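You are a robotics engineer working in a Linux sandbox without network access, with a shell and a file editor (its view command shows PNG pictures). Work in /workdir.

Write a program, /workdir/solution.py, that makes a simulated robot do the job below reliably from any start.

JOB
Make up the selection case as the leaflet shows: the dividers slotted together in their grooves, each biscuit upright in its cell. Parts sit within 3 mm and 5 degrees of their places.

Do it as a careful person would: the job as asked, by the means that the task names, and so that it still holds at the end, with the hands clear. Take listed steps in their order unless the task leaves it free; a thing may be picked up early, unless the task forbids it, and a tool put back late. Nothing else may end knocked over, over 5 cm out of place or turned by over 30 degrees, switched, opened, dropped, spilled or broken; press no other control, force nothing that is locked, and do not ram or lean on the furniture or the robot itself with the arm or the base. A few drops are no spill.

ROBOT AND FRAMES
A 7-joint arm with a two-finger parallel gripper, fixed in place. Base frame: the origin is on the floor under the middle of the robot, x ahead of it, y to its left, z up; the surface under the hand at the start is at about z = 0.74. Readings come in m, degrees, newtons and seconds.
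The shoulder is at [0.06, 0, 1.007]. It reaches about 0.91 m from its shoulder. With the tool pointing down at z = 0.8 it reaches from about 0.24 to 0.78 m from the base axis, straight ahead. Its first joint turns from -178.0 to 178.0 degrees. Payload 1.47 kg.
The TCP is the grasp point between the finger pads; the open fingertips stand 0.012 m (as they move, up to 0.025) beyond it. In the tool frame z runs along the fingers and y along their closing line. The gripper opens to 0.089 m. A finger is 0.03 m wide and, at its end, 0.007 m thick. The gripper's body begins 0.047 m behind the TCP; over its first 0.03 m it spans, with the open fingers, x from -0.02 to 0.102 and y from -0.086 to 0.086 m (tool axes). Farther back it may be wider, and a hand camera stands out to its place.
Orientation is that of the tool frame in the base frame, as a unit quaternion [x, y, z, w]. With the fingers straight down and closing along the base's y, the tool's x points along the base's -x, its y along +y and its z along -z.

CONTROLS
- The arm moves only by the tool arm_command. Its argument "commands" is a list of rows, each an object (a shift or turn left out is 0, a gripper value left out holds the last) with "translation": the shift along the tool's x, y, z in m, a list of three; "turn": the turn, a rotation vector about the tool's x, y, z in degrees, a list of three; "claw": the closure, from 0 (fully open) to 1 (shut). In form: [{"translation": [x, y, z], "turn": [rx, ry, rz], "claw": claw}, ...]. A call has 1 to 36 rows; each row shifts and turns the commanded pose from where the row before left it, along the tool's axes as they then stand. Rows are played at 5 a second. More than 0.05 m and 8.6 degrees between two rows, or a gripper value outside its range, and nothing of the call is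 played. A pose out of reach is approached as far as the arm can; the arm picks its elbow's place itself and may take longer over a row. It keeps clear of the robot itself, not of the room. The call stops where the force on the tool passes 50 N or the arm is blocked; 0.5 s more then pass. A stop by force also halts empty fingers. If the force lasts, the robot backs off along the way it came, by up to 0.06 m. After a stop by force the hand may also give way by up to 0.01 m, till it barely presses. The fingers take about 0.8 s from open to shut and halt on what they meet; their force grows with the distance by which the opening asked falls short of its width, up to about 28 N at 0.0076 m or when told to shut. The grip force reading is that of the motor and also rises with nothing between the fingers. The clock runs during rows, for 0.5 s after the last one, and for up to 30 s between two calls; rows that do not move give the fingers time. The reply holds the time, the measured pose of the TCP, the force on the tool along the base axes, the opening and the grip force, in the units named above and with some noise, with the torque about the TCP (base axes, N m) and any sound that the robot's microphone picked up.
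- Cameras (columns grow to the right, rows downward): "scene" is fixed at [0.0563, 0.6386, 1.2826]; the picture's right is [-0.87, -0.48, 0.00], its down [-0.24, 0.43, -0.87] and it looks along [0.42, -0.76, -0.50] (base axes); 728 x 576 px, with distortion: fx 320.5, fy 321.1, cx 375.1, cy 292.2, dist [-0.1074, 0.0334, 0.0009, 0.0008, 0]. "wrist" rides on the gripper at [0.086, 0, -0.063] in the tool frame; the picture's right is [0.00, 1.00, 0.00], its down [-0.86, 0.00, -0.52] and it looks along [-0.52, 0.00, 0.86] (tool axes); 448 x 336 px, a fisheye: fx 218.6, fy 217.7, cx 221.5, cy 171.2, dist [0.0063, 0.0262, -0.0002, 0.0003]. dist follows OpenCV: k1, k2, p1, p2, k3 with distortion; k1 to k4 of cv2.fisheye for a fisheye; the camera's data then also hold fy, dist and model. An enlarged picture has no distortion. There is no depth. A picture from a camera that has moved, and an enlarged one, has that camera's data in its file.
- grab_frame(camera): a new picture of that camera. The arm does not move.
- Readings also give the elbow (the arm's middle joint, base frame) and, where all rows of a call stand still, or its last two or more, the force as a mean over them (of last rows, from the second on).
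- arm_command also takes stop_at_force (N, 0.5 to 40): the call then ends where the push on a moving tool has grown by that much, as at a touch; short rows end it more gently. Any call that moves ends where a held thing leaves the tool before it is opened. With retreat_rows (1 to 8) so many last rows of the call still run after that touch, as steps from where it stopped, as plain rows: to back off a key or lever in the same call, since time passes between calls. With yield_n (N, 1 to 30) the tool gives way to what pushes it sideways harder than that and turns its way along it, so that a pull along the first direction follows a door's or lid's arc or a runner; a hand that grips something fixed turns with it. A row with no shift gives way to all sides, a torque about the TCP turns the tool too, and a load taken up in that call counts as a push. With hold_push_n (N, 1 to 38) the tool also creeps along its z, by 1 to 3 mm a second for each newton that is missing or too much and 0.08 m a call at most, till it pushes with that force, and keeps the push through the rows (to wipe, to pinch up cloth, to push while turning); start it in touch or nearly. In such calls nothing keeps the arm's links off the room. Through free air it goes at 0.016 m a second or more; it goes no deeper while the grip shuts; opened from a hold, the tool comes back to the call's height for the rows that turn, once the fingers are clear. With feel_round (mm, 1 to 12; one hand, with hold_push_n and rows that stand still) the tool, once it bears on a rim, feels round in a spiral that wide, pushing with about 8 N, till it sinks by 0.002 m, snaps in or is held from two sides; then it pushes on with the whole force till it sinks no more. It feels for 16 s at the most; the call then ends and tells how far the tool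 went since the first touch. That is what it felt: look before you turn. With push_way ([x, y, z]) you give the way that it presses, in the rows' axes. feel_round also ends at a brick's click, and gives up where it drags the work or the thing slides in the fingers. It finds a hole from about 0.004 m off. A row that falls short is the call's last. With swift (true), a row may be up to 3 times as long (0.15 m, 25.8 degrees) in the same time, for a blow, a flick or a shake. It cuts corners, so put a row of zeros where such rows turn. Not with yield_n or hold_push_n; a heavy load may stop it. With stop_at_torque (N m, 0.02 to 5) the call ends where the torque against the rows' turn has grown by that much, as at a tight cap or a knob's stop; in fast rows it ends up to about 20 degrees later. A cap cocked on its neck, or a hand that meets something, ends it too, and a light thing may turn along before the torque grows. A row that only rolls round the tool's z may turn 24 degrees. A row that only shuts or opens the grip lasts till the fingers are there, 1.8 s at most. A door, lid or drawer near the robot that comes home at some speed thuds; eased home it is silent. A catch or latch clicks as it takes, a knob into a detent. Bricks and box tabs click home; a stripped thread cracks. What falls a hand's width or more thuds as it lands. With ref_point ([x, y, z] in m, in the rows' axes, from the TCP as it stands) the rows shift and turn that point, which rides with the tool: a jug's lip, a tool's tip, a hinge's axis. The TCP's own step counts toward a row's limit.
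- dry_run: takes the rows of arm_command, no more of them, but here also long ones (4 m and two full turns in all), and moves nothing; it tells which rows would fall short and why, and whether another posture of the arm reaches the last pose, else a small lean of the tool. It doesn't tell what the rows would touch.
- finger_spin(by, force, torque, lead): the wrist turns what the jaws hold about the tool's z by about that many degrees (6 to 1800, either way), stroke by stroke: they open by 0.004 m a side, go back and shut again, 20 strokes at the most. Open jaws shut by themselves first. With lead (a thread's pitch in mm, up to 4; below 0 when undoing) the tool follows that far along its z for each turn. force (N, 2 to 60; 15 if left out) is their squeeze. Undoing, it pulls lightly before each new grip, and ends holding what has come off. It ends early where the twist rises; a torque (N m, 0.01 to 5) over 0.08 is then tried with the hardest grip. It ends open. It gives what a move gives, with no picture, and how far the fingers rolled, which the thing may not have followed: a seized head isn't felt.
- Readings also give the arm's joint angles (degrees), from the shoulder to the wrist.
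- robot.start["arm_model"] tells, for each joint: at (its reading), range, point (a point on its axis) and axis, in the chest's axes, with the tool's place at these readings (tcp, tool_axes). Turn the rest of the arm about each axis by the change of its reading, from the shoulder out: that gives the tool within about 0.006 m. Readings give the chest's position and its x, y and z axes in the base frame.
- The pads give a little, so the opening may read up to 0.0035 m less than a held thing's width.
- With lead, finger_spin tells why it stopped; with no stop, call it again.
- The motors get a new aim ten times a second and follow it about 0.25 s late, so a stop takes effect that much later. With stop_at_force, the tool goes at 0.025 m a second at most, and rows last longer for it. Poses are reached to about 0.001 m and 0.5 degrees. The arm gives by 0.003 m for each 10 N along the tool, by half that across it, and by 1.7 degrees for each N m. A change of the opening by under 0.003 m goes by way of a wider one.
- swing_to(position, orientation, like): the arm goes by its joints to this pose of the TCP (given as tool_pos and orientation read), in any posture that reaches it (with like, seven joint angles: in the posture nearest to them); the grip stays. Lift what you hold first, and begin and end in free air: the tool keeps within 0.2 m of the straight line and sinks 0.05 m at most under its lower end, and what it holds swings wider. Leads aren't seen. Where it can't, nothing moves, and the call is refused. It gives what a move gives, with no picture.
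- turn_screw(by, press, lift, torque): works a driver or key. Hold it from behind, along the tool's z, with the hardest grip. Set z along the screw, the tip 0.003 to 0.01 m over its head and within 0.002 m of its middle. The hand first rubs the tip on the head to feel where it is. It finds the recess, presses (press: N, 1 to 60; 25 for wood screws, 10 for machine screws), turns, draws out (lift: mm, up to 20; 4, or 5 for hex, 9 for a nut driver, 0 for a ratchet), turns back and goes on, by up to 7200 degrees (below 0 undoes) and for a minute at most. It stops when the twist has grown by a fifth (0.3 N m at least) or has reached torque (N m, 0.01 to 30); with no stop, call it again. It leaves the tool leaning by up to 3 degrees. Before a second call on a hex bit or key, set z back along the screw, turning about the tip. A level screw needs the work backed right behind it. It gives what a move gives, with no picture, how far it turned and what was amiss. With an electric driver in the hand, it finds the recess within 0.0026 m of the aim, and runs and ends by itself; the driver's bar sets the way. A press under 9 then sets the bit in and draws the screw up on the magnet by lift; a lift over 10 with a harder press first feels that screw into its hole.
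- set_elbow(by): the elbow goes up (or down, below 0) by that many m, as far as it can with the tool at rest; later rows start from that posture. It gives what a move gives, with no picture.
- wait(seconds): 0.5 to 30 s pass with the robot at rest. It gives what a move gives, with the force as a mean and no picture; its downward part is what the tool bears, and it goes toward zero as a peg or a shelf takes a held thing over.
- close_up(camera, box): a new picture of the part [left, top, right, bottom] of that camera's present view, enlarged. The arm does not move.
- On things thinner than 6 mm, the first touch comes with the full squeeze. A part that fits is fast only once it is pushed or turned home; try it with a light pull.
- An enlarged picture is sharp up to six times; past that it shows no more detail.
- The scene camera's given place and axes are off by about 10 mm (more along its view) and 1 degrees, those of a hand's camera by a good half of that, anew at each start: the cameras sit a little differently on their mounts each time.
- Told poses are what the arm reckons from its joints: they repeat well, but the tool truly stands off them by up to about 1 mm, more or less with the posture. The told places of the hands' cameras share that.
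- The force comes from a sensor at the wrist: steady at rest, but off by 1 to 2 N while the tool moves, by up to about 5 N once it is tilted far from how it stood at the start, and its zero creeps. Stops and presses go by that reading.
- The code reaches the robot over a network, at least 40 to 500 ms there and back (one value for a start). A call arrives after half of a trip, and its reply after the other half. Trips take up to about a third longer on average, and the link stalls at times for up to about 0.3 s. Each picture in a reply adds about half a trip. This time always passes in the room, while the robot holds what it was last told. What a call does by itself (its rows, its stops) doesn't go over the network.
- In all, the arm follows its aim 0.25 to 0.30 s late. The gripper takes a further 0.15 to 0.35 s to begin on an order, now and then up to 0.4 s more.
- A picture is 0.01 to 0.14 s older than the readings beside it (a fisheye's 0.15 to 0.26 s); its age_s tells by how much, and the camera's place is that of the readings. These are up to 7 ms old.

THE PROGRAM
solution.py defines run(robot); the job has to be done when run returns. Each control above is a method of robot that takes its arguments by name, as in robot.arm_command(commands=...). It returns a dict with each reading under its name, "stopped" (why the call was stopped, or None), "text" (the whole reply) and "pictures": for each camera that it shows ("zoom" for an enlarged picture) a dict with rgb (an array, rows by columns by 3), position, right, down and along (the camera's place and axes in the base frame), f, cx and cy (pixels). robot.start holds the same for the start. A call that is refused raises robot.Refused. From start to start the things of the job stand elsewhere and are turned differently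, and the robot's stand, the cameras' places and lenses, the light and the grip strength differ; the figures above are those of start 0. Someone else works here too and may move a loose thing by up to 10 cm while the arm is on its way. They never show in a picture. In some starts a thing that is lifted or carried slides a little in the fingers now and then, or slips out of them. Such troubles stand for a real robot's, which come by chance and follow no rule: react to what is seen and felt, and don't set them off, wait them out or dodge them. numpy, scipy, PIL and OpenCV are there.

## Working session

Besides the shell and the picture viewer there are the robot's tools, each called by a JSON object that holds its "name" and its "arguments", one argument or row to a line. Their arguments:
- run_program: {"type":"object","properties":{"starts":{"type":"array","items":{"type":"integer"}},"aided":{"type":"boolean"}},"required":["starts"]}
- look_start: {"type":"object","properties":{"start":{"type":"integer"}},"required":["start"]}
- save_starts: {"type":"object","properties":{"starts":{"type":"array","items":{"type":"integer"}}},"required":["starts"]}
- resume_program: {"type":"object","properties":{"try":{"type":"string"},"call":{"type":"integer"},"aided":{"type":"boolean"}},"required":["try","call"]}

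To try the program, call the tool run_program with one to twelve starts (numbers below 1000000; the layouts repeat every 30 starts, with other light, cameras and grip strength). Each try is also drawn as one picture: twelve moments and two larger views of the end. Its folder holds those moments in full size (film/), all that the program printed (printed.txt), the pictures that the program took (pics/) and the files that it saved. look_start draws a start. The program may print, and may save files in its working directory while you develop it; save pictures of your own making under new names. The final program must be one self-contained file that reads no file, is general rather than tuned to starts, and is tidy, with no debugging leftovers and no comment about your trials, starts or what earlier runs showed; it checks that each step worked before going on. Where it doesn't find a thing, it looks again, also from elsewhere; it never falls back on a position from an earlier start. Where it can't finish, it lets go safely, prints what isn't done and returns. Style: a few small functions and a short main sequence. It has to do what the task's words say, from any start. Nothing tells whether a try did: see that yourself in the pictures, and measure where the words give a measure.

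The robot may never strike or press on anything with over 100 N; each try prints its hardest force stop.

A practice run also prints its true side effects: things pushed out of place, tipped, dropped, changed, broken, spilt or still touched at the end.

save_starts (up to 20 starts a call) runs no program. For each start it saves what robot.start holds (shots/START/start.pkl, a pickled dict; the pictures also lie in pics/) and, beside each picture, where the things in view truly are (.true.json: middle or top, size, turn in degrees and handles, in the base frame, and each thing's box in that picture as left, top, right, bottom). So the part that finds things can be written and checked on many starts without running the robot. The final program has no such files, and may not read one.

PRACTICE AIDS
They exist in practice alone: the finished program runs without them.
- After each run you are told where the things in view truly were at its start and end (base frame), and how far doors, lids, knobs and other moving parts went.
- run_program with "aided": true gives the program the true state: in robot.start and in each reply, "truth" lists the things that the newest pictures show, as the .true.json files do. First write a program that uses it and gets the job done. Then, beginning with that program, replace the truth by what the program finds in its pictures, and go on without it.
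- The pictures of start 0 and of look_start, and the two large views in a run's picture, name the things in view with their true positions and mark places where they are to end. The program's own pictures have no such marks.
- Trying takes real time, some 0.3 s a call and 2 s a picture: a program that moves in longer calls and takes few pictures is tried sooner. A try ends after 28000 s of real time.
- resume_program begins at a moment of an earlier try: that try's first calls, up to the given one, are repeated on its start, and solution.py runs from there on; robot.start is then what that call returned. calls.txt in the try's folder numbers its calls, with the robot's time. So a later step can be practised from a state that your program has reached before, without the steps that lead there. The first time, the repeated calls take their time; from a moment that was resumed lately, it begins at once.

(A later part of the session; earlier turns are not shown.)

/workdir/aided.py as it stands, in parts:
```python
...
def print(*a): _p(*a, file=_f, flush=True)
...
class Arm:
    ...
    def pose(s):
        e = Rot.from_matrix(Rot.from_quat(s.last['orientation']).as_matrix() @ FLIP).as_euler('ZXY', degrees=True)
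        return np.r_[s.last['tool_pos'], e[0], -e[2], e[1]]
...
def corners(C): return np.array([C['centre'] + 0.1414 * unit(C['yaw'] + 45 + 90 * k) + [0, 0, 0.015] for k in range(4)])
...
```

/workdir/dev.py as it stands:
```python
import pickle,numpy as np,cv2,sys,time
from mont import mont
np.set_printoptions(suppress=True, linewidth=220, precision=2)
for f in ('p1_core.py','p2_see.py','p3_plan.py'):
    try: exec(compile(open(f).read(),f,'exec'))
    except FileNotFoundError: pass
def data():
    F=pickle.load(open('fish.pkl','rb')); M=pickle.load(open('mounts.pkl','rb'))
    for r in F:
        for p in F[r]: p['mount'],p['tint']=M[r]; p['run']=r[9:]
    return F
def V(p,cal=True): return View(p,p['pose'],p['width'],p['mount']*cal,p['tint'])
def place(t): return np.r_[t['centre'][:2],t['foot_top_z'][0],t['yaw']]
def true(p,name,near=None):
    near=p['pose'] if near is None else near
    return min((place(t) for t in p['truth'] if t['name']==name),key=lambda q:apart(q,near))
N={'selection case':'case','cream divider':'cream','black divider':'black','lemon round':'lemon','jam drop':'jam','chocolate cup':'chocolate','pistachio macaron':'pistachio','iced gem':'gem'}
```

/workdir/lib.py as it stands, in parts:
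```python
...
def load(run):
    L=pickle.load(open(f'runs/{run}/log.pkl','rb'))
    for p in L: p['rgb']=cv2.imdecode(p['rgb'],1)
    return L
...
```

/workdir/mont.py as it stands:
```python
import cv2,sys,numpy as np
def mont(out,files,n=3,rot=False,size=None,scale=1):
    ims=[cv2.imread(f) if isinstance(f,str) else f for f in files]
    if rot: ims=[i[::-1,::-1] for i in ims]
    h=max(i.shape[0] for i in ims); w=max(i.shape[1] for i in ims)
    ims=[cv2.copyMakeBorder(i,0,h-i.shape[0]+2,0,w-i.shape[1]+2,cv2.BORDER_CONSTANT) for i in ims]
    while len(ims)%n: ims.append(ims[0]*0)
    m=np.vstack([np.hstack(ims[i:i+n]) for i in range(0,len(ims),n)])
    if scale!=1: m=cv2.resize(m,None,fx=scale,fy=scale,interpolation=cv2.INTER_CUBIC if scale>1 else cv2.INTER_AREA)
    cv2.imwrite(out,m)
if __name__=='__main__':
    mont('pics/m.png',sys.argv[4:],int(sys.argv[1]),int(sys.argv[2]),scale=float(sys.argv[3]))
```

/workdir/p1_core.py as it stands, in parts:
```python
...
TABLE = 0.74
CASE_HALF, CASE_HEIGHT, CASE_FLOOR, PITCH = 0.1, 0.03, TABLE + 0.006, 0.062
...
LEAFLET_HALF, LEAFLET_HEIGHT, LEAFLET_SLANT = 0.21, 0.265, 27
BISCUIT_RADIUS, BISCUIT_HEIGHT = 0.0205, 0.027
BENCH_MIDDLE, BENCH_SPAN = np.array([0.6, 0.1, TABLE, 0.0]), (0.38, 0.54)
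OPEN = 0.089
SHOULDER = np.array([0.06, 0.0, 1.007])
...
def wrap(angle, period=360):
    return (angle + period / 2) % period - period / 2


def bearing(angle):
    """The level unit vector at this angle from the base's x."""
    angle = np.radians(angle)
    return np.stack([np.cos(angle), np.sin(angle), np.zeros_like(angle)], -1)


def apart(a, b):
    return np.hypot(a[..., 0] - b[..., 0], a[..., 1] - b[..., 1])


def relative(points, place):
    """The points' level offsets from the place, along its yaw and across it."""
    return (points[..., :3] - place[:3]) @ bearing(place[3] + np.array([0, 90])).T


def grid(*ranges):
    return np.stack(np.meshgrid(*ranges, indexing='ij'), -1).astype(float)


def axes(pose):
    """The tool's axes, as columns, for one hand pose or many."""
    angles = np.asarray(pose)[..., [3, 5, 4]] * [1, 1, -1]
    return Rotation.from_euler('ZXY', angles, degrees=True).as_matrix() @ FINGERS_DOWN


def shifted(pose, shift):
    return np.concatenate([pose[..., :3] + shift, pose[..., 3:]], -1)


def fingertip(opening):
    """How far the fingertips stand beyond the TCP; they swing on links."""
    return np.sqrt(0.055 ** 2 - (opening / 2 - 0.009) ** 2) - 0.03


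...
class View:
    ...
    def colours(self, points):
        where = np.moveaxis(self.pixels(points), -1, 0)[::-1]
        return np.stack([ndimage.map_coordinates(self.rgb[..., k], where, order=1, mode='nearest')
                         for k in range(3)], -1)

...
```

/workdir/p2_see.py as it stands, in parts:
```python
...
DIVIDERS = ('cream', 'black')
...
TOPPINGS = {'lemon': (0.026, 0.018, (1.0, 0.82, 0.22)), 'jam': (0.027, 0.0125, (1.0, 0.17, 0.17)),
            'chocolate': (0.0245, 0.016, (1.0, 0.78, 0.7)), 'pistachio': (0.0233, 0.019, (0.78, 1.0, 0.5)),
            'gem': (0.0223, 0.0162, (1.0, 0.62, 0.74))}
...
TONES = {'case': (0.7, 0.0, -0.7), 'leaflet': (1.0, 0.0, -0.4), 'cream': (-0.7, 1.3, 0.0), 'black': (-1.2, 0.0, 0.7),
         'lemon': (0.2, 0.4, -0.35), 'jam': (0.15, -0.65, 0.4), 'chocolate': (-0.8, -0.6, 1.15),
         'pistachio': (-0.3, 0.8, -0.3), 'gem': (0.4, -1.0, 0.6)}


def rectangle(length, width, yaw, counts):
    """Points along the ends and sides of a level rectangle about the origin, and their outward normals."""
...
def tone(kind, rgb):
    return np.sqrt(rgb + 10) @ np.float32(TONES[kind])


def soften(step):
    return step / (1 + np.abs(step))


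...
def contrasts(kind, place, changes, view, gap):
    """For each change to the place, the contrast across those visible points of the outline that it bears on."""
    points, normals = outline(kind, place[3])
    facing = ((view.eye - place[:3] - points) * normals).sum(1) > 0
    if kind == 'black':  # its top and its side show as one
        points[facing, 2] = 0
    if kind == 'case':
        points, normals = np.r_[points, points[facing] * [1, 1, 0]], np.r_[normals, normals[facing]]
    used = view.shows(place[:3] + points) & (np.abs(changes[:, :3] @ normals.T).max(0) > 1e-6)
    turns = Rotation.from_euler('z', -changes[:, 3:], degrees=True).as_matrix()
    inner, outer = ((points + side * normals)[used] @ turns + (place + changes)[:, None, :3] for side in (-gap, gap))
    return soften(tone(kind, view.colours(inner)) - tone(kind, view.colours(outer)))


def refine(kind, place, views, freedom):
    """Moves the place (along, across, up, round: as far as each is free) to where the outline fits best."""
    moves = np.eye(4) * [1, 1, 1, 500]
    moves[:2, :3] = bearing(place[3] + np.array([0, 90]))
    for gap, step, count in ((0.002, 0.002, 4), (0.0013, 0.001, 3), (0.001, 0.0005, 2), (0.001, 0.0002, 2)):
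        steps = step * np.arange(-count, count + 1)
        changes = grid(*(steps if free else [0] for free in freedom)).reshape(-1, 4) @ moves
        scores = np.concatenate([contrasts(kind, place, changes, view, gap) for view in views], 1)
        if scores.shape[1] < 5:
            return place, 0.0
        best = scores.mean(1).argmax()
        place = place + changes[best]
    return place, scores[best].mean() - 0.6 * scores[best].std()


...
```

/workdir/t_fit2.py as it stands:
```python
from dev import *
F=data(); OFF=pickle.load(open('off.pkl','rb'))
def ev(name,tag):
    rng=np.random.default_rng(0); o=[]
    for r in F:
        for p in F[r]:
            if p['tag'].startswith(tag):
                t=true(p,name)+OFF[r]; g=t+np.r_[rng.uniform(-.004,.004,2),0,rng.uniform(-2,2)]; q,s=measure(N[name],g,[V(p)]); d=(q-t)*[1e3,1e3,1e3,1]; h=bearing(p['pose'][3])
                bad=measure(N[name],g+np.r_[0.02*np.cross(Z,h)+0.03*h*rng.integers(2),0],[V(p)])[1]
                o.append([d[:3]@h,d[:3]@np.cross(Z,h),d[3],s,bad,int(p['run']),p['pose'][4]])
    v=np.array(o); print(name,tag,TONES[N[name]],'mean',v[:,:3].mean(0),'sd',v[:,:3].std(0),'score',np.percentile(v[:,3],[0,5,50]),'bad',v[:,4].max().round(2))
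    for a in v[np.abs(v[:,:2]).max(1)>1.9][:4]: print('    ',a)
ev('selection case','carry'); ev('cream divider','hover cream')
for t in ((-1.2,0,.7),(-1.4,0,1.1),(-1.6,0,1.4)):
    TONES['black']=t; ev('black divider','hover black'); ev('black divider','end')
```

```bash
cd /workdir && python3 - <<'E'
s=open('p2_see.py').read()
s=s.replace("""    return soften(tone(kind, view.colours(inner)) - tone(kind, view.colours(outer)))
""","""    return soften(STEP(kind, view.colours(inner), view.colours(outer)))
""").replace("((0.002, 0.002, 4), (0.0013, 0.001, 3), (0.001, 0.0005, 2), (0.001, 0.0002, 2)):","LEV:")
s+="""
LEV=((0.002, 0.002, 4), (0.0013, 0.001, 3), (0.001, 0.0005, 2), (0.001, 0.0002, 2))
def STEP(k,a,b): return tone(k,a)-tone(k,b)
"""
open('p2_tmp.py','w').write(s)
s=open('t_fit2.py').read(); s=s[:s.index("ev('selection")].replace("F=data()","import dev; exec(open('p2_tmp.py').read(),dev.__dict__); from dev import *; F=data()").replace("[:4]: print","[:0]: print").replace("'bad',","'n>1.9',(np.abs(v[:,:2]).max(1)>1.9).sum(),'bad',").replace("name,tag,TONES[N[name]]","tag")
s+='''
for lev in (dev.LEV,((.001,.0007,12),(.0007,.0002,3))):
  dev.LEV=lev
  for c,l,u in ((1.2,.5,0),(1.5,0,.4),(1.5,.15,.3),(2.5,.2,.3),(1.5,.3,.6)):
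    def S(k,a,b):
        d=np.sqrt(a+10)-np.sqrt(b+10); return c*(d[...,2]-d[...,0])-l*d[...,1]+u*abs(d[...,1])
    dev.STEP=S; print(len(lev),c,l,u); ev('black divider','hover black'); ev('black divider','end')
'''
open('t_fit3.py','w').write(s)
E
python3 t_fit3.py
```

```text
4 1.2 0.5 0
hover black mean [-0.81 -0.14 -0.32] sd [2.39 1.01 0.94] score [0.17 0.18 0.29] n>1.9 7 bad 0.12
end mean [-0.06  0.   -0.26] sd [1.55 0.96 0.76] score [0.14 0.15 0.28] n>1.9 6 bad 0.17
4 1.5 0 0.4
hover black mean [-0.23  0.09 -0.04] sd [1.38 0.45 0.25] score [0.31 0.32 0.4 ] n>1.9 4 bad 0.13
end mean [-0.51 -0.37 -0.12] sd [0.84 0.41 0.34] score [0.31 0.32 0.41] n>1.9 2 bad 0.22
4 1.5 0.15 0.3
hover black mean [ 0.07  0.06 -0.08] sd [1.32 0.51 0.34] score [0.29 0.31 0.39] n>1.9 3 bad 0.13
end mean [-0.54 -0.36 -0.17] sd [0.84 0.43 0.23] score [0.31 0.33 0.41] n>1.9 2 bad 0.21
4 2.5 0.2 0.3
hover black mean [-0.31  0.09 -0.05] sd [1.65 0.51 0.43] score [0.28 0.31 0.39] n>1.9 5 bad 0.16
end mean [-0.9  -0.28 -0.09] sd [1.11 0.5  0.36] score [0.29 0.34 0.49] n>1.9 3 bad 0.28
4 1.5 0.3 0.6
hover black mean [ 0.33  0.05 -0.07] sd [0.68 0.49 0.32] score [0.36 0.38 0.5 ] n>1.9 1 bad 0.16
end mean [-0.43 -0.4  -0.06] sd [0.96 0.46 0.24] score [0.4  0.42 0.49] n>1.9 2 bad 0.29
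2 1.2 0.5 0
hover black mean [-0.69 -0.12 -0.28] sd [2.38 0.91 0.82] score [0.12 0.13 0.24] n>1.9 6 bad 0.09
end mean [-0.44 -0.03 -0.27] sd [1.3  1.1  0.76] score [0.09 0.11 0.23] n>1.9 4 bad 0.12
2 1.5 0 0.4
hover black mean [-0.47  0.1  -0.03] sd [1.29 0.48 0.25] score [0.27 0.28 0.36] n>1.9 3 bad 0.12
end mean [-0.67 -0.3  -0.12] sd [0.82 0.51 0.3 ] score [0.27 0.28 0.34] n>1.9 1 bad 0.2
2 1.5 0.15 0.3
hover black mean [ 0.14  0.09 -0.02] sd [1.   0.48 0.24] score [0.25 0.27 0.35] n>1.9 1 bad 0.12
end mean [-0.6  -0.25 -0.06] sd [0.91 0.45 0.33] score [0.26 0.27 0.34] n>1.9 1 bad 0.19
2 2.5 0.2 0.3
hover black mean [-0.23  0.08  0.  ] sd [1.41 0.48 0.26] score [0.25 0.27 0.35] n>1.9 2 bad 0.13
end mean [-0.98 -0.16 -0.07] sd [1.14 0.54 0.37] score [0.26 0.28 0.41] n>1.9 5 bad 0.23
2 1.5 0.3 0.6
hover black mean [ 0.27  0.08 -0.03] sd [0.51 0.49 0.25] score [0.33 0.33 0.45] n>1.9 0 bad 0.16
end mean [-0.46 -0.35 -0.02] sd [0.92 0.5  0.25] score [0.34 0.35 0.42] n>1.9 2 bad 0.24
```

```bash
cd /workdir && python3 - <<'E'
s=open('p2_see.py').read()
s=s.replace("""    return soften(tone(kind, view.colours(inner)) - tone(kind, view.colours(outer)))
""","""    step = np.sqrt(view.colours(inner) + 10) - np.sqrt(view.colours(outer) + 10)
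    return soften(step @ TONES[kind] + (step @ SHEEN + 0.6 * np.abs(step[..., 1]) if kind == 'black' else 0))
""").replace("""    for gap, step, count in ((0.002, 0.002, 4), (0.0013, 0.001, 3), (0.001, 0.0005, 2), (0.001, 0.0002, 2)):
""","""    rough = [(0.001, 0.0007, 12)] if kind in DIVIDERS else [(0.002, 0.002, 4), (0.0012, 0.0007, 3)]
    for gap, step, count in rough + [(0.0008, 0.0002, 3)]:
""").replace("""'gem': (0.4, -1.0, 0.6)}
""","""'gem': (0.4, -1.0, 0.6)}
# from close by a black divider can gleam brighter than what is round it, so hue counts for more there
SHEEN = (-0.3, -0.3, 0.8)
""")
open('p2_see.py','w').write(s)
E
rm p2_tmp.py t_fit3.py; python3 - <<'E'
from dev import *
F=data()
for r in F:
    for p in F[r]:
        if p['pose'][4]>24 or (p['tag']=='lost' and r=='010_start2'): print(r[9:],p['tag'][:9],p['pose'],p['joints'])
import pickle
S=pickle.load(open('shots/0/start.pkl','rb')); print(S['arm_model'])
E
grep -B3 STOP runs/010_start2/trace.txt | cut -c1-200; ls runs/010_start2 runs/010_start2/film
```

```text
0 hover lem [  0.81  -0.29   0.81 -40.11  24.92   0.12] [-13.2, 69.8, -14.1, 43.0, 4.6, 44.9, 22.1]
0 staged [  0.55  -0.24   0.81 -39.76  24.73  -0.15] [-2.8, 19.9, -22.2, 132.4, -0.7, 5.3, 18.2]
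2 hover jam [  0.85  -0.21   0.83 -38.81  31.65   2.47] [-8.7, 66.9, -8.6, 47.8, -8.1, 36.9, 34.8]
2 lost [  0.85  -0.2    0.87 -40.87  29.99  -1.48] [-6.2, 67.6, -12.9, 38.3, -6.2, 49.6, 34.9]
5 hover pis [  0.85  -0.17   0.81 -30.04  25.34   0.1 ] [-5.2, 67.3, -11.4, 47.0, 1.6, 42.5, 21.7]
5 staged [  0.57  -0.09   0.81 -29.88  25.2   -0.34] [22.9, 17.3, -32.3, 137.8, -11.2, 4.3, 34.5]
6 hover ice [  0.85  -0.15   0.81 -29.82  25.    -0.04] [-9.6, 70.0, 1.7, 41.0, -13.9, 46.2, 28.1]
6 staged [  0.69  -0.15   0.81 -30.04  25.34   0.1 ] [-10.9, 33.0, -2.8, 107.7, -20.8, 15.9, 35.9]
9 hover lem [ 0.86 -0.12  0.81 -9.75 24.81  0.03] [-7.3, 70.6, -3.6, 40.8, 3.9, 43.9, -0.3]
9 staged [ 0.67 -0.12  0.81 -9.62 25.07 -0.45] [-9.2, 28.9, -1.9, 115.7, 5.3, 10.3, -6.1]
10 hover jam [  0.89  -0.21   0.81 -20.22  45.     0.27] [-7.3, 73.7, -13.2, 48.5, 11.8, 14.1, 4.1]
10 staged [  0.58  -0.2    0.81 -20.07  45.12  -0.01] [-28.9, 26.0, 8.1, 140.8, 2.6, -31.7, -5.9]
11 hover ice [ 0.91 -0.13  0.81 -9.88 44.83  0.11] [-7.7, 74.2, -1.6, 46.5, -0.3, 14.3, 2.6]
11 staged [  0.69  -0.25   0.81 -10.08  45.1   -0.04] [-43.3, 41.4, 20.1, 113.0, -11.1, -15.3, -11.1]
13 hover ice [  0.87  -0.17   0.81 -10.18  30.13   0.13] [-11.5, 70.8, -1.8, 43.1, 4.1, 36.1, -4.0]
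13 staged [ 0.55 -0.15  0.81 -9.74 30.14  0.01] [-39.2, 15.7, 21.9, 143.4, 6.7, -7.8, -16.7]
14 hover pis [  0.86  -0.24   0.81 -29.88  35.15   0.1 ] [-6.5, 70.7, -19.9, 48.3, 12.9, 29.0, 12.8]
14 staged [  0.59  -0.1    0.81 -30.27  35.43   0.06] [33.7, 25.6, -37.0, 138.5, 21.1, -10.3, 12.0]
14 hover ice [  0.89  -0.18   0.81 -19.72  39.77   0.03] [2.3, 76.7, -31.7, 44.0, 36.5, 26.0, -3.4]
14 staged [  0.55  -0.2    0.81 -20.05  40.07  -0.17] [-54.8, 25.2, 39.4, 142.9, 29.9, -27.3, -36.0]
19 hover lem [  0.91  -0.04   0.81 -19.81  40.23   0.15] [7.4, 74.3, -20.5, 44.5, 5.1, 25.3, 24.2]
19 staged [  0.55  -0.1    0.81 -19.81  39.98   0.1 ] [18.9, 19.4, -27.7, 150.6, 2.1, -26.8, 13.3]
{'at': [-40.39, -3.87, 1.96, 106.14, 0.12, 77.7, 141.49], 'range': [[-175.0, 175.0], [-116.0, 118.0], [-175.0, 175.0], [-3.0, 181.0], [-175.0, 175.0], [-95.0, 178.0], [-175.0, 175.0]], 'point': [[0.06, 0.0, 0.0], [0.06, 0.0, 0.0], [0.0449, 0.0128, 0.2923], [0.086, -0.0197, 0.2959], [0.361, -0.238, 0.2988], [0.361, -0.238, 0.2988], [0.4206, -0.2853, 0.2018]], 'axis': [[0.0, 0.0, 1.0], [0.648, 0.7617, 0.0], [-0.0514, 0.0437, 0.9977], [0.6216, 0.7833, -0.0023], [0.7651, -0.6078, -0.2126], [0.622, 0.783, -0.0002], [0.0003, -0.0005, -1.0]], 'slides': [False, False, False, False, False, False, False], 'tcp': [0.4206, -0.2854, 0.052], 'tool_axes': [[-1.0, -0.0008, -0.0003], [-0.0008, 1.0, -0.0005], [0.0003, -0.0005, -1.0]]}
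jam drop [  0.416   -0.095    0.7792 -90.       0.       0.    ] 0.356 (0.0397, 16.4) 167.1
  carried [-0.3  0.2 25.8] tilt 1 yaw -15 0.0397 16.8
  down [0.7 0.7] [-0.753   0.0891  1.3   ] [0.2, 0.1, 0.2]
STOP 188.7 stopped in row 3: the force on the tool passed its limit at 62 N (the readings are from after the stop); the commanded pose is now the measured one [  0.8556  -0.2103   0.8259 -37.5069  32.
runs/010_start2:
calls.txt
film
film.png
log.pkl
pics
printed.txt
solution.py
trace.txt

runs/010_start2/film:
00_0s.png
01_22s.png
02_44s.png
03_63s.png
04_83s.png
05_112s.png
06_135s.png
07_167s.png
08_202s.png
09_241s.png
10_304s.png
11_343s.png
```

```bash
cd /workdir && cat > p3_plan.py <<'E'


# ---------------------------------------------------------------- reach and clearance

def slack(poses):
    """How much farther than these poses the arm could stretch."""
    fingers = axes(poses)[..., 2]
    wrist = poses[..., :3] - 0.2468 * fingers - SHOULDER
    along = (wrist * fingers).sum(-1)
    return 0.6488 - np.hypot(along, np.linalg.norm(np.cross(wrist, fingers), axis=-1) - 0.076)


def hand_balls(opening, with_divider):
    """Balls (x, y, z, radius) in the tool frame that cover the fingers, the hand, the camera and the wrist."""
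    tip, pad = fingertip(opening), opening / 2
    balls = [(0.012, pad + 0.003, tip - 0.004, 0.004), (-0.012, pad + 0.003, tip - 0.004, 0.004),
             (0.009, pad + 0.006, tip - 0.018, 0.007), (-0.009, pad + 0.006, tip - 0.018, 0.007),
             (0, pad + 0.003, tip - 0.004, 0.004), (0, pad + 0.005, tip - 0.04, 0.016), (0, pad + 0.02, -0.035, 0.016),
             (0, 0.048 + opening / 4, -0.06, 0.018), (0, 0.02, -0.085, 0.04), (0, 0, -0.14, 0.046), (0, 0, -0.2, 0.05),
             (0, 0, -0.27, 0.065), (0.088, 0.005, -0.068, 0.025), (0.06, 0, -0.11, 0.025)]
    balls += [(x, 0, 0.02, 0.012) for x in (-0.085, -0.045, 0.045, 0.085) if with_divider]
    return np.r_[balls, np.multiply(balls, [1, -1, 1, 1])]


def outside(*excesses):
    """The distance to a convex body from how far points are beyond each of its faces; below 0 inside it."""
    return np.linalg.norm(np.maximum(excesses, 0), axis=0) + np.minimum(np.max(excesses, axis=0), 0)


def reaching(point, beyond, headings, leans, rolls=(0,)):
    """The hand poses that have the point this far beyond the TCP."""
    poses = grid([point[0]], [point[1]], [point[2]], wrap(np.array(headings)), leans, rolls).reshape(-1, 6)
    return shifted(poses, -beyond * axes(poses)[..., 2])


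def hover(poses):
    return shifted(poses, 0.045 * Z)


def lookout(poses):
    """The pose above and behind a grasp from which the camera looks down on it."""
    return shifted(poses, 0.06 * Z - 0.06 * bearing(poses[..., 3]))


def waypoints(corners, step):
    """Poses along straight lines through the corners, at most a row's length and turn apart."""
    way = [corners[0]]
    for corner in corners[1:]:
        change = corner - way[-1]
        count = int(max(np.linalg.norm(change[:3]) / step, np.linalg.norm(change[3:]) / 7)) + 1
        way += list(np.linspace(way[-1], corner, count + 1)[1:])
    return np.array(way)


def grasps(kind, place):
    """The hand poses in which a thing that stands at this place can be taken."""
    if kind in DIVIDERS:
        return reaching(place[:3] + 0.018 * Z, 0.014, place[3] + [0, 180], range(0, 36, 5), (0, -3, 3))
    point, headings = place[:3] + 0.0155 * Z, range(-150, 151, 10)
    return np.r_[reaching(point, 0.0237, headings, range(0, 21, 5)), reaching(point + 0.002 * Z, 0.018, headings, range(25, 71, 5))]


class Bench:
    """What is known of the table, and the choice of poses and ways that keep clear of what stands on it."""

    def __init__(self):
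        self.case = self.leaflet = None
        self.biscuits = []

    def clearance(self, poses, opening, target=None):
        """The hand's room in each pose: from the leaflet and, near a target, from the low things round that."""
        balls = hand_balls(opening, target is None and opening < 0.025)
        points = poses[:, None, :3] + balls[:, :3] @ axes(poses).swapaxes(1, 2)
        height = points[..., 2] - TABLE
        back, side = np.moveaxis(relative(points, self.leaflet), -1, 0)
        cos, sin, _ = bearing(LEAFLET_SLANT)
        gaps = [outside(back * cos - height * sin, np.abs(side) - LEAFLET_HALF, height - LEAFLET_HEIGHT) - 0.006]
        if target is not None:
            gaps.append(height + 0.004)
            gaps += [outside(apart(points, other) - BISCUIT_RADIUS, points[..., 2] - other[2] - BISCUIT_HEIGHT)
                     for _, other in self.biscuits if apart(other, target) > 0.025]
            if np.abs(relative(target, self.case)).max() > CASE_HALF:
                gaps.append(outside(np.abs(relative(points, self.case)).max(-1) - CASE_HALF, height - CASE_HEIGHT))
        return (np.min(gaps, axis=0) - balls[:, 3]).min(1)

    def effort(self, poses, opening, target):
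        """How awkward it is to work on the target in each pose; FORBIDDEN or more where it can't be done."""
        stages = (poses, hover(poses), lookout(poses))
        room = np.min([self.clearance(stage, opening, target) for stage in stages], axis=0)
        reach = np.min([slack(stage) for stage in stages], axis=0)
        twist = np.abs(poses[:, 3] - np.degrees(np.arctan2(poses[:, 1], poses[:, 0] - SHOULDER[0])))
        return (np.abs(poses[:, 4]) + 5 * np.abs(poses[:, 5]) + 0.02 * np.abs(np.abs(poses[:, 3]) - 90)
                + 2000 * np.maximum(0.008 - room, 0) + FORBIDDEN * ((room < -0.004) | (reach < 0.006) | (twist > 140)))

    def route(self, start, goal, opening):
        """The corners of the shortest way, over the things on the table, that leaves the leaflet alone."""
        level = max(start[2], goal[2], TRAVEL_HEIGHT)
        first, last = (shifted(pose, (level - pose[2]) * Z) for pose in (start, goal))
        detours = [0 * Z] + [length * bearing(angle) for length in (0.05, 0.12, 0.22) for angle in (180, 215)]

        def cost(corners):
            way = waypoints(corners, 0.015)
            cramped = np.maximum(0.02 - self.clearance(way, opening), 0) + np.maximum(0.003 - slack(way), 0) * 5
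            folded = np.maximum(0.22 - apart(way, SHOULDER), 0)
            return apart(way[1:], way[:-1]).sum() + 2000 * ((cramped + folded) ** 2).sum()

        ways = ([first, shifted(first, a), shifted(last, b), last] for a in detours for b in detours)
        return [*min(ways, key=cost), goal]
E
sed -i 's/^OPEN = 0.089$/OPEN, TRAVEL_HEIGHT, FORBIDDEN = 0.089, 0.825, 1000/' p1_core.py
cat > t_plan.py <<'E'
from dev import *
LAY=pickle.load(open('lay.pkl','rb'))
for r,(L,_,tr) in LAY.items():
    b=Bench(); b.leaflet=L; P=lambda k:[place(t) for t in tr if N.get(t['name'])==k]; b.case=C=P('case')[0]; b.biscuits=[(k,q) for k in TOPPINGS for q in P(k)]; s=r[9:].ljust(3)
    home=np.r_[C[:2]-[.03,0],.825,-90,0,0]
    for k in (*DIVIDERS,*TOPPINGS):
        for q in P(k):
            w=.026 if k in DIVIDERS else .054; G=grasps(k,q); e=b.effort(G,w,q); g=G[e.argmin()]
            if e.min()>21:
                t=time.time(); W=waypoints(b.route(home,lookout(g),w),.01); t=time.time()-t
                s+=' %s(%.2f,%.2f) h%d l%d r%d e%d c%d/%d'%(k[:3],*q[:2],*g[3:],e.min(),b.clearance(g[None],w,q)[0]*1e3,b.clearance(W,w).min()*1e3)
    s+=' | cells'
    for i in (-1,0,1):
        for j in(-1,0,1):
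            q=np.r_[C[:2]+(PITCH*(i*bearing(C[3])+j*bearing(C[3]+90)))[:2],CASE_FLOOR,C[3]]; G=reaching(q[:3]+.018*Z,.0237,C[3]+np.arange(4)*90,range(0,41,5)); e=b.effort(G,.0425,q)
            if e.min()>6: s+=' h%d l%d e%d'%(*G[e.argmin(),3:5],e.min())
    print(s)
print(t)
E
python3 t_plan.py
```

```text
0   cre(0.57,0.29) h-66 l35 r0 e1253 c-100/-200 cre(0.60,0.30) h-66 l35 r0 e1221 c-84/-199 bla(0.64,0.32) h-66 l35 r0 e1189 c-68/-200 bla(0.68,0.34) h-66 l35 r0 e1157 c-52/-200 lem(0.82,-0.29) h-40 l25 r0 e26 c12/-157 jam(0.53,-0.13) h90 l45 r0 e45 c10/-157 cho(0.36,0.09) h-90 l0 r0 e1418 c-201/-193 pis(0.69,-0.13) h80 l45 r0 e45 c8/-157 gem(0.41,-0.01) h90 l55 r0 e1256 c-92/-157 | cells h-8 l0 e1439 h172 l5 e1425 h172 l30 e1353 h82 l15 e1366 h82 l15 e1352 h82 l30 e1343 h82 l40 e1300 h82 l40 e1283 h82 l40 e1266
1   cre(0.53,0.49) h-97 l35 r0 e1078 c-13/-198 cre(0.57,0.49) h-97 l35 r0 e1084 c-16/-198 bla(0.61,0.48) h-97 l35 r0 e1090 c-19/-198 bla(0.65,0.48) h-97 l35 r0 e1094 c-21/-198 jam(0.37,0.06) h90 l55 r0 e1147 c-38/-206 cho(0.36,0.22) h-90 l0 r0 e1418 c-201/-193 pis(0.51,0.07) h90 l55 r0 e1193 c-61/-202 pis(0.76,-0.04) h80 l40 r0 e40 c9/-202 gem(0.43,0.31) h-90 l15 r0 e1369 c-169/-194 gem(0.61,0.05) h90 l55 r0 e1157 c-43/-202 | cells h-94 l30 e1343 h-94 l30 e1343 h-94 l30 e1343 h-94 l0 e1430 h176 l5 e1403 h176 l30 e1344 h-94 l0 e1407 h176 l5 e1403 h176 l30 e1344
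2   cre(0.57,0.28) h-85 l35 r0 e1135 c-42/-198 cre(0.60,0.29) h-85 l35 r0 e1127 c-38/-198 bla(0.65,0.29) h-85 l35 r0 e1121 c-35/-198 bla(0.69,0.29) h-85 l35 r0 e1113 c-31/-198 jam(0.42,-0.10) h90 l55 r0 e1218 c-73/-205 jam(0.86,-0.21) h30 l45 r0 e49 c6/-202 cho(0.44,0.03) h-90 l0 r0 e1432 c-208/-193 pis(0.43,0.12) h-90 l20 r0 e1364 c-164/-195 gem(0.37,-0.19) h90 l50 r0 e50 c8/-204 gem(0.60,-0.20) h90 l45 r0 e45 c13/-198 | cells h-77 l5 e1421 h-77 l5 e1393 h-167 l30 e1344 h103 l20 e1437 h-167 l10 e1410 h-167 l30 e1344 h103 l25 e1344 h103 l25 e1347 h-167 l30 e1344
3   cre(0.58,0.31) h-103 l35 r0 e1035 c8/-198 cre(0.62,0.30) h-103 l35 r0 e1054 c-1/-198 bla(0.66,0.29) h-103 l35 r0 e1074 c-11/-198 bla(0.70,0.28) h-103 l35 r0 e1094 c-21/-198 jam(0.80,-0.25) h30 l25 r0 e26 c12/-199 jam(0.69,-0.03) h150 l70 r0 e1359 c-136/-207 cho(0.52,-0.13) h90 l55 r0 e1200 c-64/-202 pis(0.67,-0.11) h90 l55 r0 e1228 c-78/-202 gem(0.59,-0.18) h90 l55 r0 e1090 c-9/-202 gem(0.40,-0.11) h90 l55 r0 e1254 c-91/-206 | cells h-79 l15 e1352 h-79 l30 e1343 h-79 l30 e1343 h11 l0 e1456 h-79 l0 e1441 h-79 l5 e1424 h101 l5 e1396 h101 l5 e1417 h-79 l0 e1417
34  cre(0.52,0.30) h-60 l35 r0 e1182 c-65/-199 cre(0.56,0.32) h-60 l35 r0 e1144 c-46/-199 bla(0.59,0.34) h-60 l35 r0 e1106 c-27/-199 bla(0.63,0.36) h-60 l35 r0 e1067 c-8/-199 lem(0.76,-0.16) h50 l35 r0 e35 c8/-200 jam(0.38,0.07) h-90 l0 r0 e1430 c-207/-193 cho(0.40,-0.01) h90 l55 r0 e1301 c-115/-205 gem(0.58,-0.16) h90 l40 r0 e40 c9/-197 gem(0.51,-0.17) h40 l30 r0 e31 c7/-196 | cells h-89 l0 e1396 h-89 l0 e1396 h-179 l30 e1352 h-89 l0 e1440 h1 l0 e1428 h-179 l30 e1353 h91 l30 e1343 h91 l30 e1343 h91 l30 e1343
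5   cre(0.47,0.46) h-97 l20 r0 e1025 c5/-192 cre(0.51,0.46) h-97 l25 r0 e1027 c6/-191 bla(0.55,0.45) h-97 l30 r0 e1030 c9/-191 bla(0.59,0.45) h-97 l35 r0 e1035 c11/-191 lem(0.69,-0.11) h40 l20 r0 e21 c7/-191 jam(0.36,0.12) h-90 l0 r0 e1430 c-207/-193 cho(0.33,0.03) h90 l55 r0 e1283 c-106/-207 cho(0.52,-0.01) h90 l55 r0 e1184 c-56/-203 pis(0.85,-0.17) h-20 l25 r0 e26 c12/-199 pis(0.67,0.03) h90 l55 r0 e1238 c-83/-203 gem(0.44,0.19) h-90 l0 r0 e1428 c-206/-189 gem(0.42,-0.05) h90 l55 r0 e1118 c-23/-207 | cells h-90 l30 e1343 h-90 l30 e1343 h-180 l20 e1332 h-90 l0 e1401 h-90 l0 e1400 h-180 l30 e1344 h-90 l0 e1446 h-180 l5 e1403 h-180 l30 e1344
6   cre(0.55,0.37) h-71 l35 r0 e1209 c-78/-199 cre(0.59,0.39) h-71 l35 r0 e1179 c-63/-199 bla(0.63,0.40) h-71 l35 r0 e1149 c-48/-199 bla(0.67,0.41) h-71 l35 r0 e1119 c-34/-199 cho(0.68,0.22) h-150 l30 r0 e1367 c-160/-201 gem(0.86,-0.16) h-10 l25 r0 e26 c12/-199 gem(0.40,-0.05) h90 l50 r0 e50 c8/-199 | cells h-90 l0 e1429 h-90 l0 e1424 h-90 l0 e1418 h-90 l0 e1413 h-90 l0 e1420 h90 l5 e1424 h90 l30 e1343 h90 l30 e1343 h90 l30 e1343
7   cre(0.42,0.47) h-70 l35 r0 e1057 c-3/-195 cre(0.46,0.49) h-70 l35 r0 e1035 c8/-195 bla(0.50,0.50) h-70 l30 r0 e1030 c11/-195 bla(0.53,0.52) h-70 l25 r0 e1025 c13/-195 lem(0.81,-0.05) h40 l25 r0 e26 c8/-199 jam(0.41,-0.05) h90 l45 r0 e45 c9/-204 cho(0.34,0.08) h90 l55 r0 e1267 c-98/-207 cho(0.60,0.06) h90 l55 r0 e1210 c-69/-202 pis(0.59,0.00) h90 l55 r0 e1091 c-10/-202 pis(0.38,0.18) h-90 l0 r0 e1434 c-209/-193 gem(0.53,0.07) h90 l55 r0 e1232 c-80/-203 gem(0.66,-0.04) h90 l40 r0 e40 c8/-198 | cells h-87 l30 e1343 h-87 l30 e1343 h-177 l20 e1338 h-87 l0 e1412 h3 l0 e1396 h-177 l30 e1344 h-87 l0 e1423 h3 l0 e1396 h-177 l30 e1344
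8   cre(0.57,0.40) h-87 l35 r0 e1091 c-20/-198 cre(0.61,0.40) h-87 l35 r0 e1089 c-19/-198 bla(0.65,0.40) h-87 l35 r0 e1089 c-19/-198 bla(0.69,0.40) h-87 l35 r0 e1087 c-18/-198 jam(0.68,0.10) h110 l20 r0 e1364 c-164/-196 pis(0.67,-0.05) h90 l55 r0 e1109 c-19/-202 pis(0.55,-0.11) h40 l40 r0 e43 c6/-198 | cells h89 l0 e1395 h89 l0 e1446 h-91 l25 e1344 h89 l0 e1390 h89 l0 e1452 h-91 l25 e1347 h89 l0 e1384 h89 l0 e1453 h-91 l20 e1349
9   cre(0.50,0.39) h-80 l35 r0 e1113 c-31/-198 cre(0.54,0.39) h-80 l35 r0 e1107 c-28/-198 bla(0.58,0.40) h-80 l35 r0 e1099 c-24/-198 bla(0.62,0.41) h-80 l35 r0 e1092 c-20/-198 lem(0.87,-0.13) h20 l30 r0 e31 c11/-200 jam(0.41,0.10) h90 l0 r0 e1401 c-192/-193 cho(0.31,-0.11) h90 l50 r0 e50 c8/-205 cho(0.38,-0.00) h90 l55 r0 e1248 c-88/-206 pis(0.57,-0.08) h90 l55 r0 e61 c4/-202 gem(0.67,-0.03) h90 l55 r0 e1142 c-35/-202 | cells h-96 l20 e1347 h-96 l15 e1360 h174 l30 e1344 h-96 l5 e1452 h174 l5 e1426 h174 l30 e1353 h84 l5 e1405 h84 l5 e1384 h174 l35 e1360
10  cre(0.49,0.35) h-88 l35 r0 e55 c-2/-198 cre(0.53,0.35) h-88 l35 r0 e1051 c0/-198 bla(0.57,0.35) h-88 l35 r0 e1045 c2/-198 bla(0.61,0.35) h-88 l35 r0 e1041 c5/-198 lem(0.42,-0.16) h90 l50 r0 e50 c8/-205 jam(0.90,-0.21) h10 l50 r0 e51 c8/-204 cho(0.76,0.07) h140 l65 r0 e1316 c-116/-207 cho(0.40,-0.01) h90 l55 r0 e1332 c-130/-205 pis(0.63,-0.11) h90 l55 r0 e1144 c-36/-202 gem(0.55,-0.10) h90 l55 r0 e1148 c-38/-202 | cells h101 l0 e1404 h101 l5 e1403 h101 l0 e1380 h-169 l5 e1419 h11 l0 e1460 h11 l0 e1433 h-79 l30 e1343 h-79 l15 e1352 h-79 l15 e1378
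11  cre(0.60,0.28) h-84 l35 r0 e1289 c-119/-200 cre(0.64,0.28) h-84 l35 r0 e1285 c-117/-200 bla(0.68,0.29) h-84 l35 r0 e1282 c-115/-200 bla(0.72,0.29) h-84 l35 r0 e1278 c-113/-200 lem(0.43,-0.12) h90 l50 r0 e50 c8/-156 jam(0.71,-0.11) h80 l50 r0 e50 c12/-156 cho(0.48,0.20) h-90 l20 r0 e1364 c-164/-196 pis(0.44,-0.03) h90 l55 r0 e1225 c-77/-156 gem(0.92,-0.13) h20 l60 r0 e71 c3/-156 | cells h-5 l0 e1448 h175 l0 e1380 h175 l30 e1344 h85 l15 e1356 h85 l25 e1346 h85 l30 e1343 h85 l40 e1291 h85 l40 e1274 h85 l40 e1257
13  cre(0.56,0.43) h-103 l35 r0 e1095 c-22/-199 cre(0.60,0.42) h-103 l35 r0 e1117 c-33/-199 bla(0.64,0.41) h-103 l35 r0 e1141 c-45/-200 bla(0.68,0.40) h-103 l35 r0 e1163 c-56/-200 lem(0.74,-0.09) h40 l25 r0 e26 c8/-187 jam(0.55,-0.04) h90 l55 r0 e77 c-3/-187 cho(0.47,0.00) h90 l55 r0 e1165 c-47/-187 cho(0.45,-0.07) h90 l45 r0 e46 c7/-187 gem(0.88,-0.17) h-20 l30 r0 e31 c11/-187 gem(0.65,-0.03) h90 l55 r0 e1088 c-8/-187 | cells h-90 l0 e1442 h0 l0 e1393 h-180 l30 e1344 h-90 l0 e1395 h90 l0 e1389 h-180 l30 e1344 h90 l40 e1343 h90 l40 e1336 h-180 l40 e1325
14  cre(0.63,0.32) h-88 l35 r0 e1264 c-106/-200 cre(0.67,0.32) h-88 l35 r0 e1264 c-106/-200 bla(0.71,0.32) h-88 l35 r0 e1262 c-105/-200 bla(0.75,0.32) h-88 l35 r0 e1262 c-105/-200 jam(0.47,0.02) h90 l55 r0 e1259 c-94/-168 jam(0.46,-0.05) h90 l55 r0 e1114 c-21/-168 cho(0.51,0.14) h-90 l0 r0 e1441 c-212/-193 pis(0.86,-0.25) h-30 l35 r0 e36 c10/-168 gem(0.90,-0.18) h-10 l40 r0 e41 c9/-168 gem(0.77,-0.08) h70 l50 r0 e52 c6/-168 | cells h-7 l0 e1440 h-7 l0 e1421 h173 l30 e1356 h83 l5 e1379 h83 l15 e1368 h83 l15 e1352 h83 l40 e1321 h83 l40 e1303 h83 l40 e1284
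15  cre(0.51,0.48) h-100 l35 r0 e1035 c13/-198 cre(0.55,0.47) h-100 l35 r0 e1036 c7/-198 bla(0.59,0.47) h-100 l35 r0 e1050 c0/-198 bla(0.62,0.46) h-100 l35 r0 e1062 c-5/-198 jam(0.37,0.07) h90 l55 r0 e1266 c-97/-206 jam(0.44,-0.03) h90 l55 r0 e70 c0/-206 cho(0.79,-0.08) h30 l20 r0 e21 c8/-195 pis(0.60,-0.05) h90 l50 r0 e50 c7/-200 pis(0.67,-0.05) h90 l45 r0 e45 c8/-199 gem(0.67,0.04) h90 l55 r0 e1202 c-65/-201 gem(0.42,0.17) h-90 l0 r0 e1416 c-200/-193 | cells h-88 l25 e1344 h-88 l30 e1343 h-88 l30 e1343 h-88 l0 e1448 h-178 l5 e1411 h-178 l30 e1344 h-88 l0 e1392 h-88 l0 e1392 h-178 l30 e1344
16  cre(0.45,0.54) h-109 l35 r0 e1050 c0/-198 cre(0.49,0.53) h-109 l35 r0 e1072 c-10/-198 bla(0.53,0.51) h-109 l35 r0 e1094 c-21/-199 bla(0.56,0.50) h-109 l35 r0 e1118 c-33/-199 jam(0.37,0.06) h90 l55 r0 e1095 c-12/-205 jam(0.66,0.14) h90 l55 r0 e1288 c-108/-205 cho(0.58,0.08) h90 l55 r0 e1166 c-47/-201 cho(0.44,0.08) h90 l55 r0 e1145 c-37/-205 pis(0.68,0.05) h90 l55 r0 e1114 c-21/-201 pis(0.57,-0.01) h30 l25 r0 e26 c9/-195 gem(0.68,0.30) h-130 l30 r0 e1366 c-160/-201 | cells h-96 l0 e1393 h-96 l0 e1399 h-96 l0 e1404 h-96 l0 e1450 h-96 l0 e1443 h-96 l0 e1437 h84 l25 e1345 h84 l30 e1343 h84 l30 e1343
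17  cre(0.56,0.33) h-68 l35 r0 e1213 c-81/-199 cre(0.60,0.34) h-68 l35 r0 e1183 c-66/-199 bla(0.64,0.36) h-68 l35 r0 e1153 c-51/-199 bla(0.67,0.37) h-68 l35 r0 e1123 c-36/-199 jam(0.66,-0.06) h90 l55 r0 e1112 c-20/-201 cho(0.52,-0.10) h90 l50 r0 e50 c11/-199 pis(0.47,0.04) h90 l55 r0 e1324 c-126/-205 | cells h94 l30 e1343 h94 l5 e1419 h94 l0 e1424 h94 l30 e1343 h-176 l0 e1380 h-176 l0 e1381 h-176 l10 e1340 h-176 l30 e1344 h-176 l30 e1344
18  cre(0.50,0.42) h-61 l35 r0 e1198 c-73/-199 cre(0.54,0.44) h-61 l35 r0 e1164 c-56/-199 bla(0.57,0.46) h-61 l35 r0 e1128 c-38/-199 bla(0.61,0.48) h-61 l35 r0 e1094 c-21/-199 cho(0.69,0.01) h90 l65 r0 e88 c-3/-201 cho(0.47,0.19) h-90 l0 r0 e1409 c-196/-193 pis(0.45,0.06) h90 l55 r0 e1198 c-63/-201 gem(0.77,0.02) h90 l55 r0 e1083 c-6/-201 | cells h88 l30 e1343 h88 l0 e1428 h88 l0 e1417 h88 l30 e1343 h178 l0 e1387 h178 l0 e1386 h88 l0 e1330 h178 l30 e1344 h178 l30 e1344
19  cre(0.48,0.39) h-75 l35 r0 e1345 c-147/-200 cre(0.52,0.41) h-75 l35 r0 e1319 c-134/-200 bla(0.56,0.41) h-75 l35 r0 e1295 c-122/-200 bla(0.59,0.43) h-75 l35 r0 e1269 c-109/-200 lem(0.92,-0.05) h10 l40 r0 e41 c9/-150 jam(0.50,0.18) h90 l55 r0 e1349 c-139/-150 cho(0.39,0.04) h90 l50 r0 e50 c8/-150 cho(0.71,0.04) h90 l55 r0 e73 c-1/-150 gem(0.60,0.01) h90 l45 r0 e45 c12/-150 | cells h-91 l0 e1433 h179 l0 e1388 h179 l30 e1344 h89 l30 e1343 h89 l30 e1343 h89 l30 e1343 h89 l40 e1262 h89 l40 e1266 h89 l40 e1271
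0.01736903190612793
```

```bash
cd /workdir && sed -i 's/outside(back \* cos - height \* sin,/outside(height * sin - back * cos,/' p3_plan.py && python3 t_plan.py | cut -c1-250
```

```text
0   lem(0.82,-0.29) h-40 l25 r0 e26 c12/68 | cells
1   pis(0.76,-0.04) h-60 l0 r0 e22 c-2/-2 | cells
2   jam(0.86,-0.21) h30 l45 r0 e46 c9/18 | cells
3   | cells
34  | cells
5   pis(0.85,-0.17) h-30 l25 r0 e26 c12/25 | cells
6   gem(0.86,-0.16) h-20 l25 r0 e26 c12/22 | cells
7   | cells
8   | cells
9   lem(0.87,-0.13) h0 l25 r0 e29 c6/24 | cells
10  jam(0.90,-0.21) h10 l50 r0 e51 c8/33 | cells
11  gem(0.92,-0.13) h20 l60 r0 e71 c3/42 | cells
13  gem(0.88,-0.17) h-20 l30 r0 e31 c11/51 | cells
14  bla(0.75,0.32) h92 l20 r-3 e35 c14/109 pis(0.86,-0.25) h-30 l35 r0 e36 c10/117 gem(0.90,-0.18) h-20 l40 r0 e41 c9/82 | cells
15  | cells
16  | cells
17  | cells
18  | cells h-2 l5 e6 h-2 l10 e11 h-2 l15 e16 h-2 l20 e21
19  lem(0.92,-0.05) h10 l40 r0 e41 c9/38 | cells
0.018288135528564453
```

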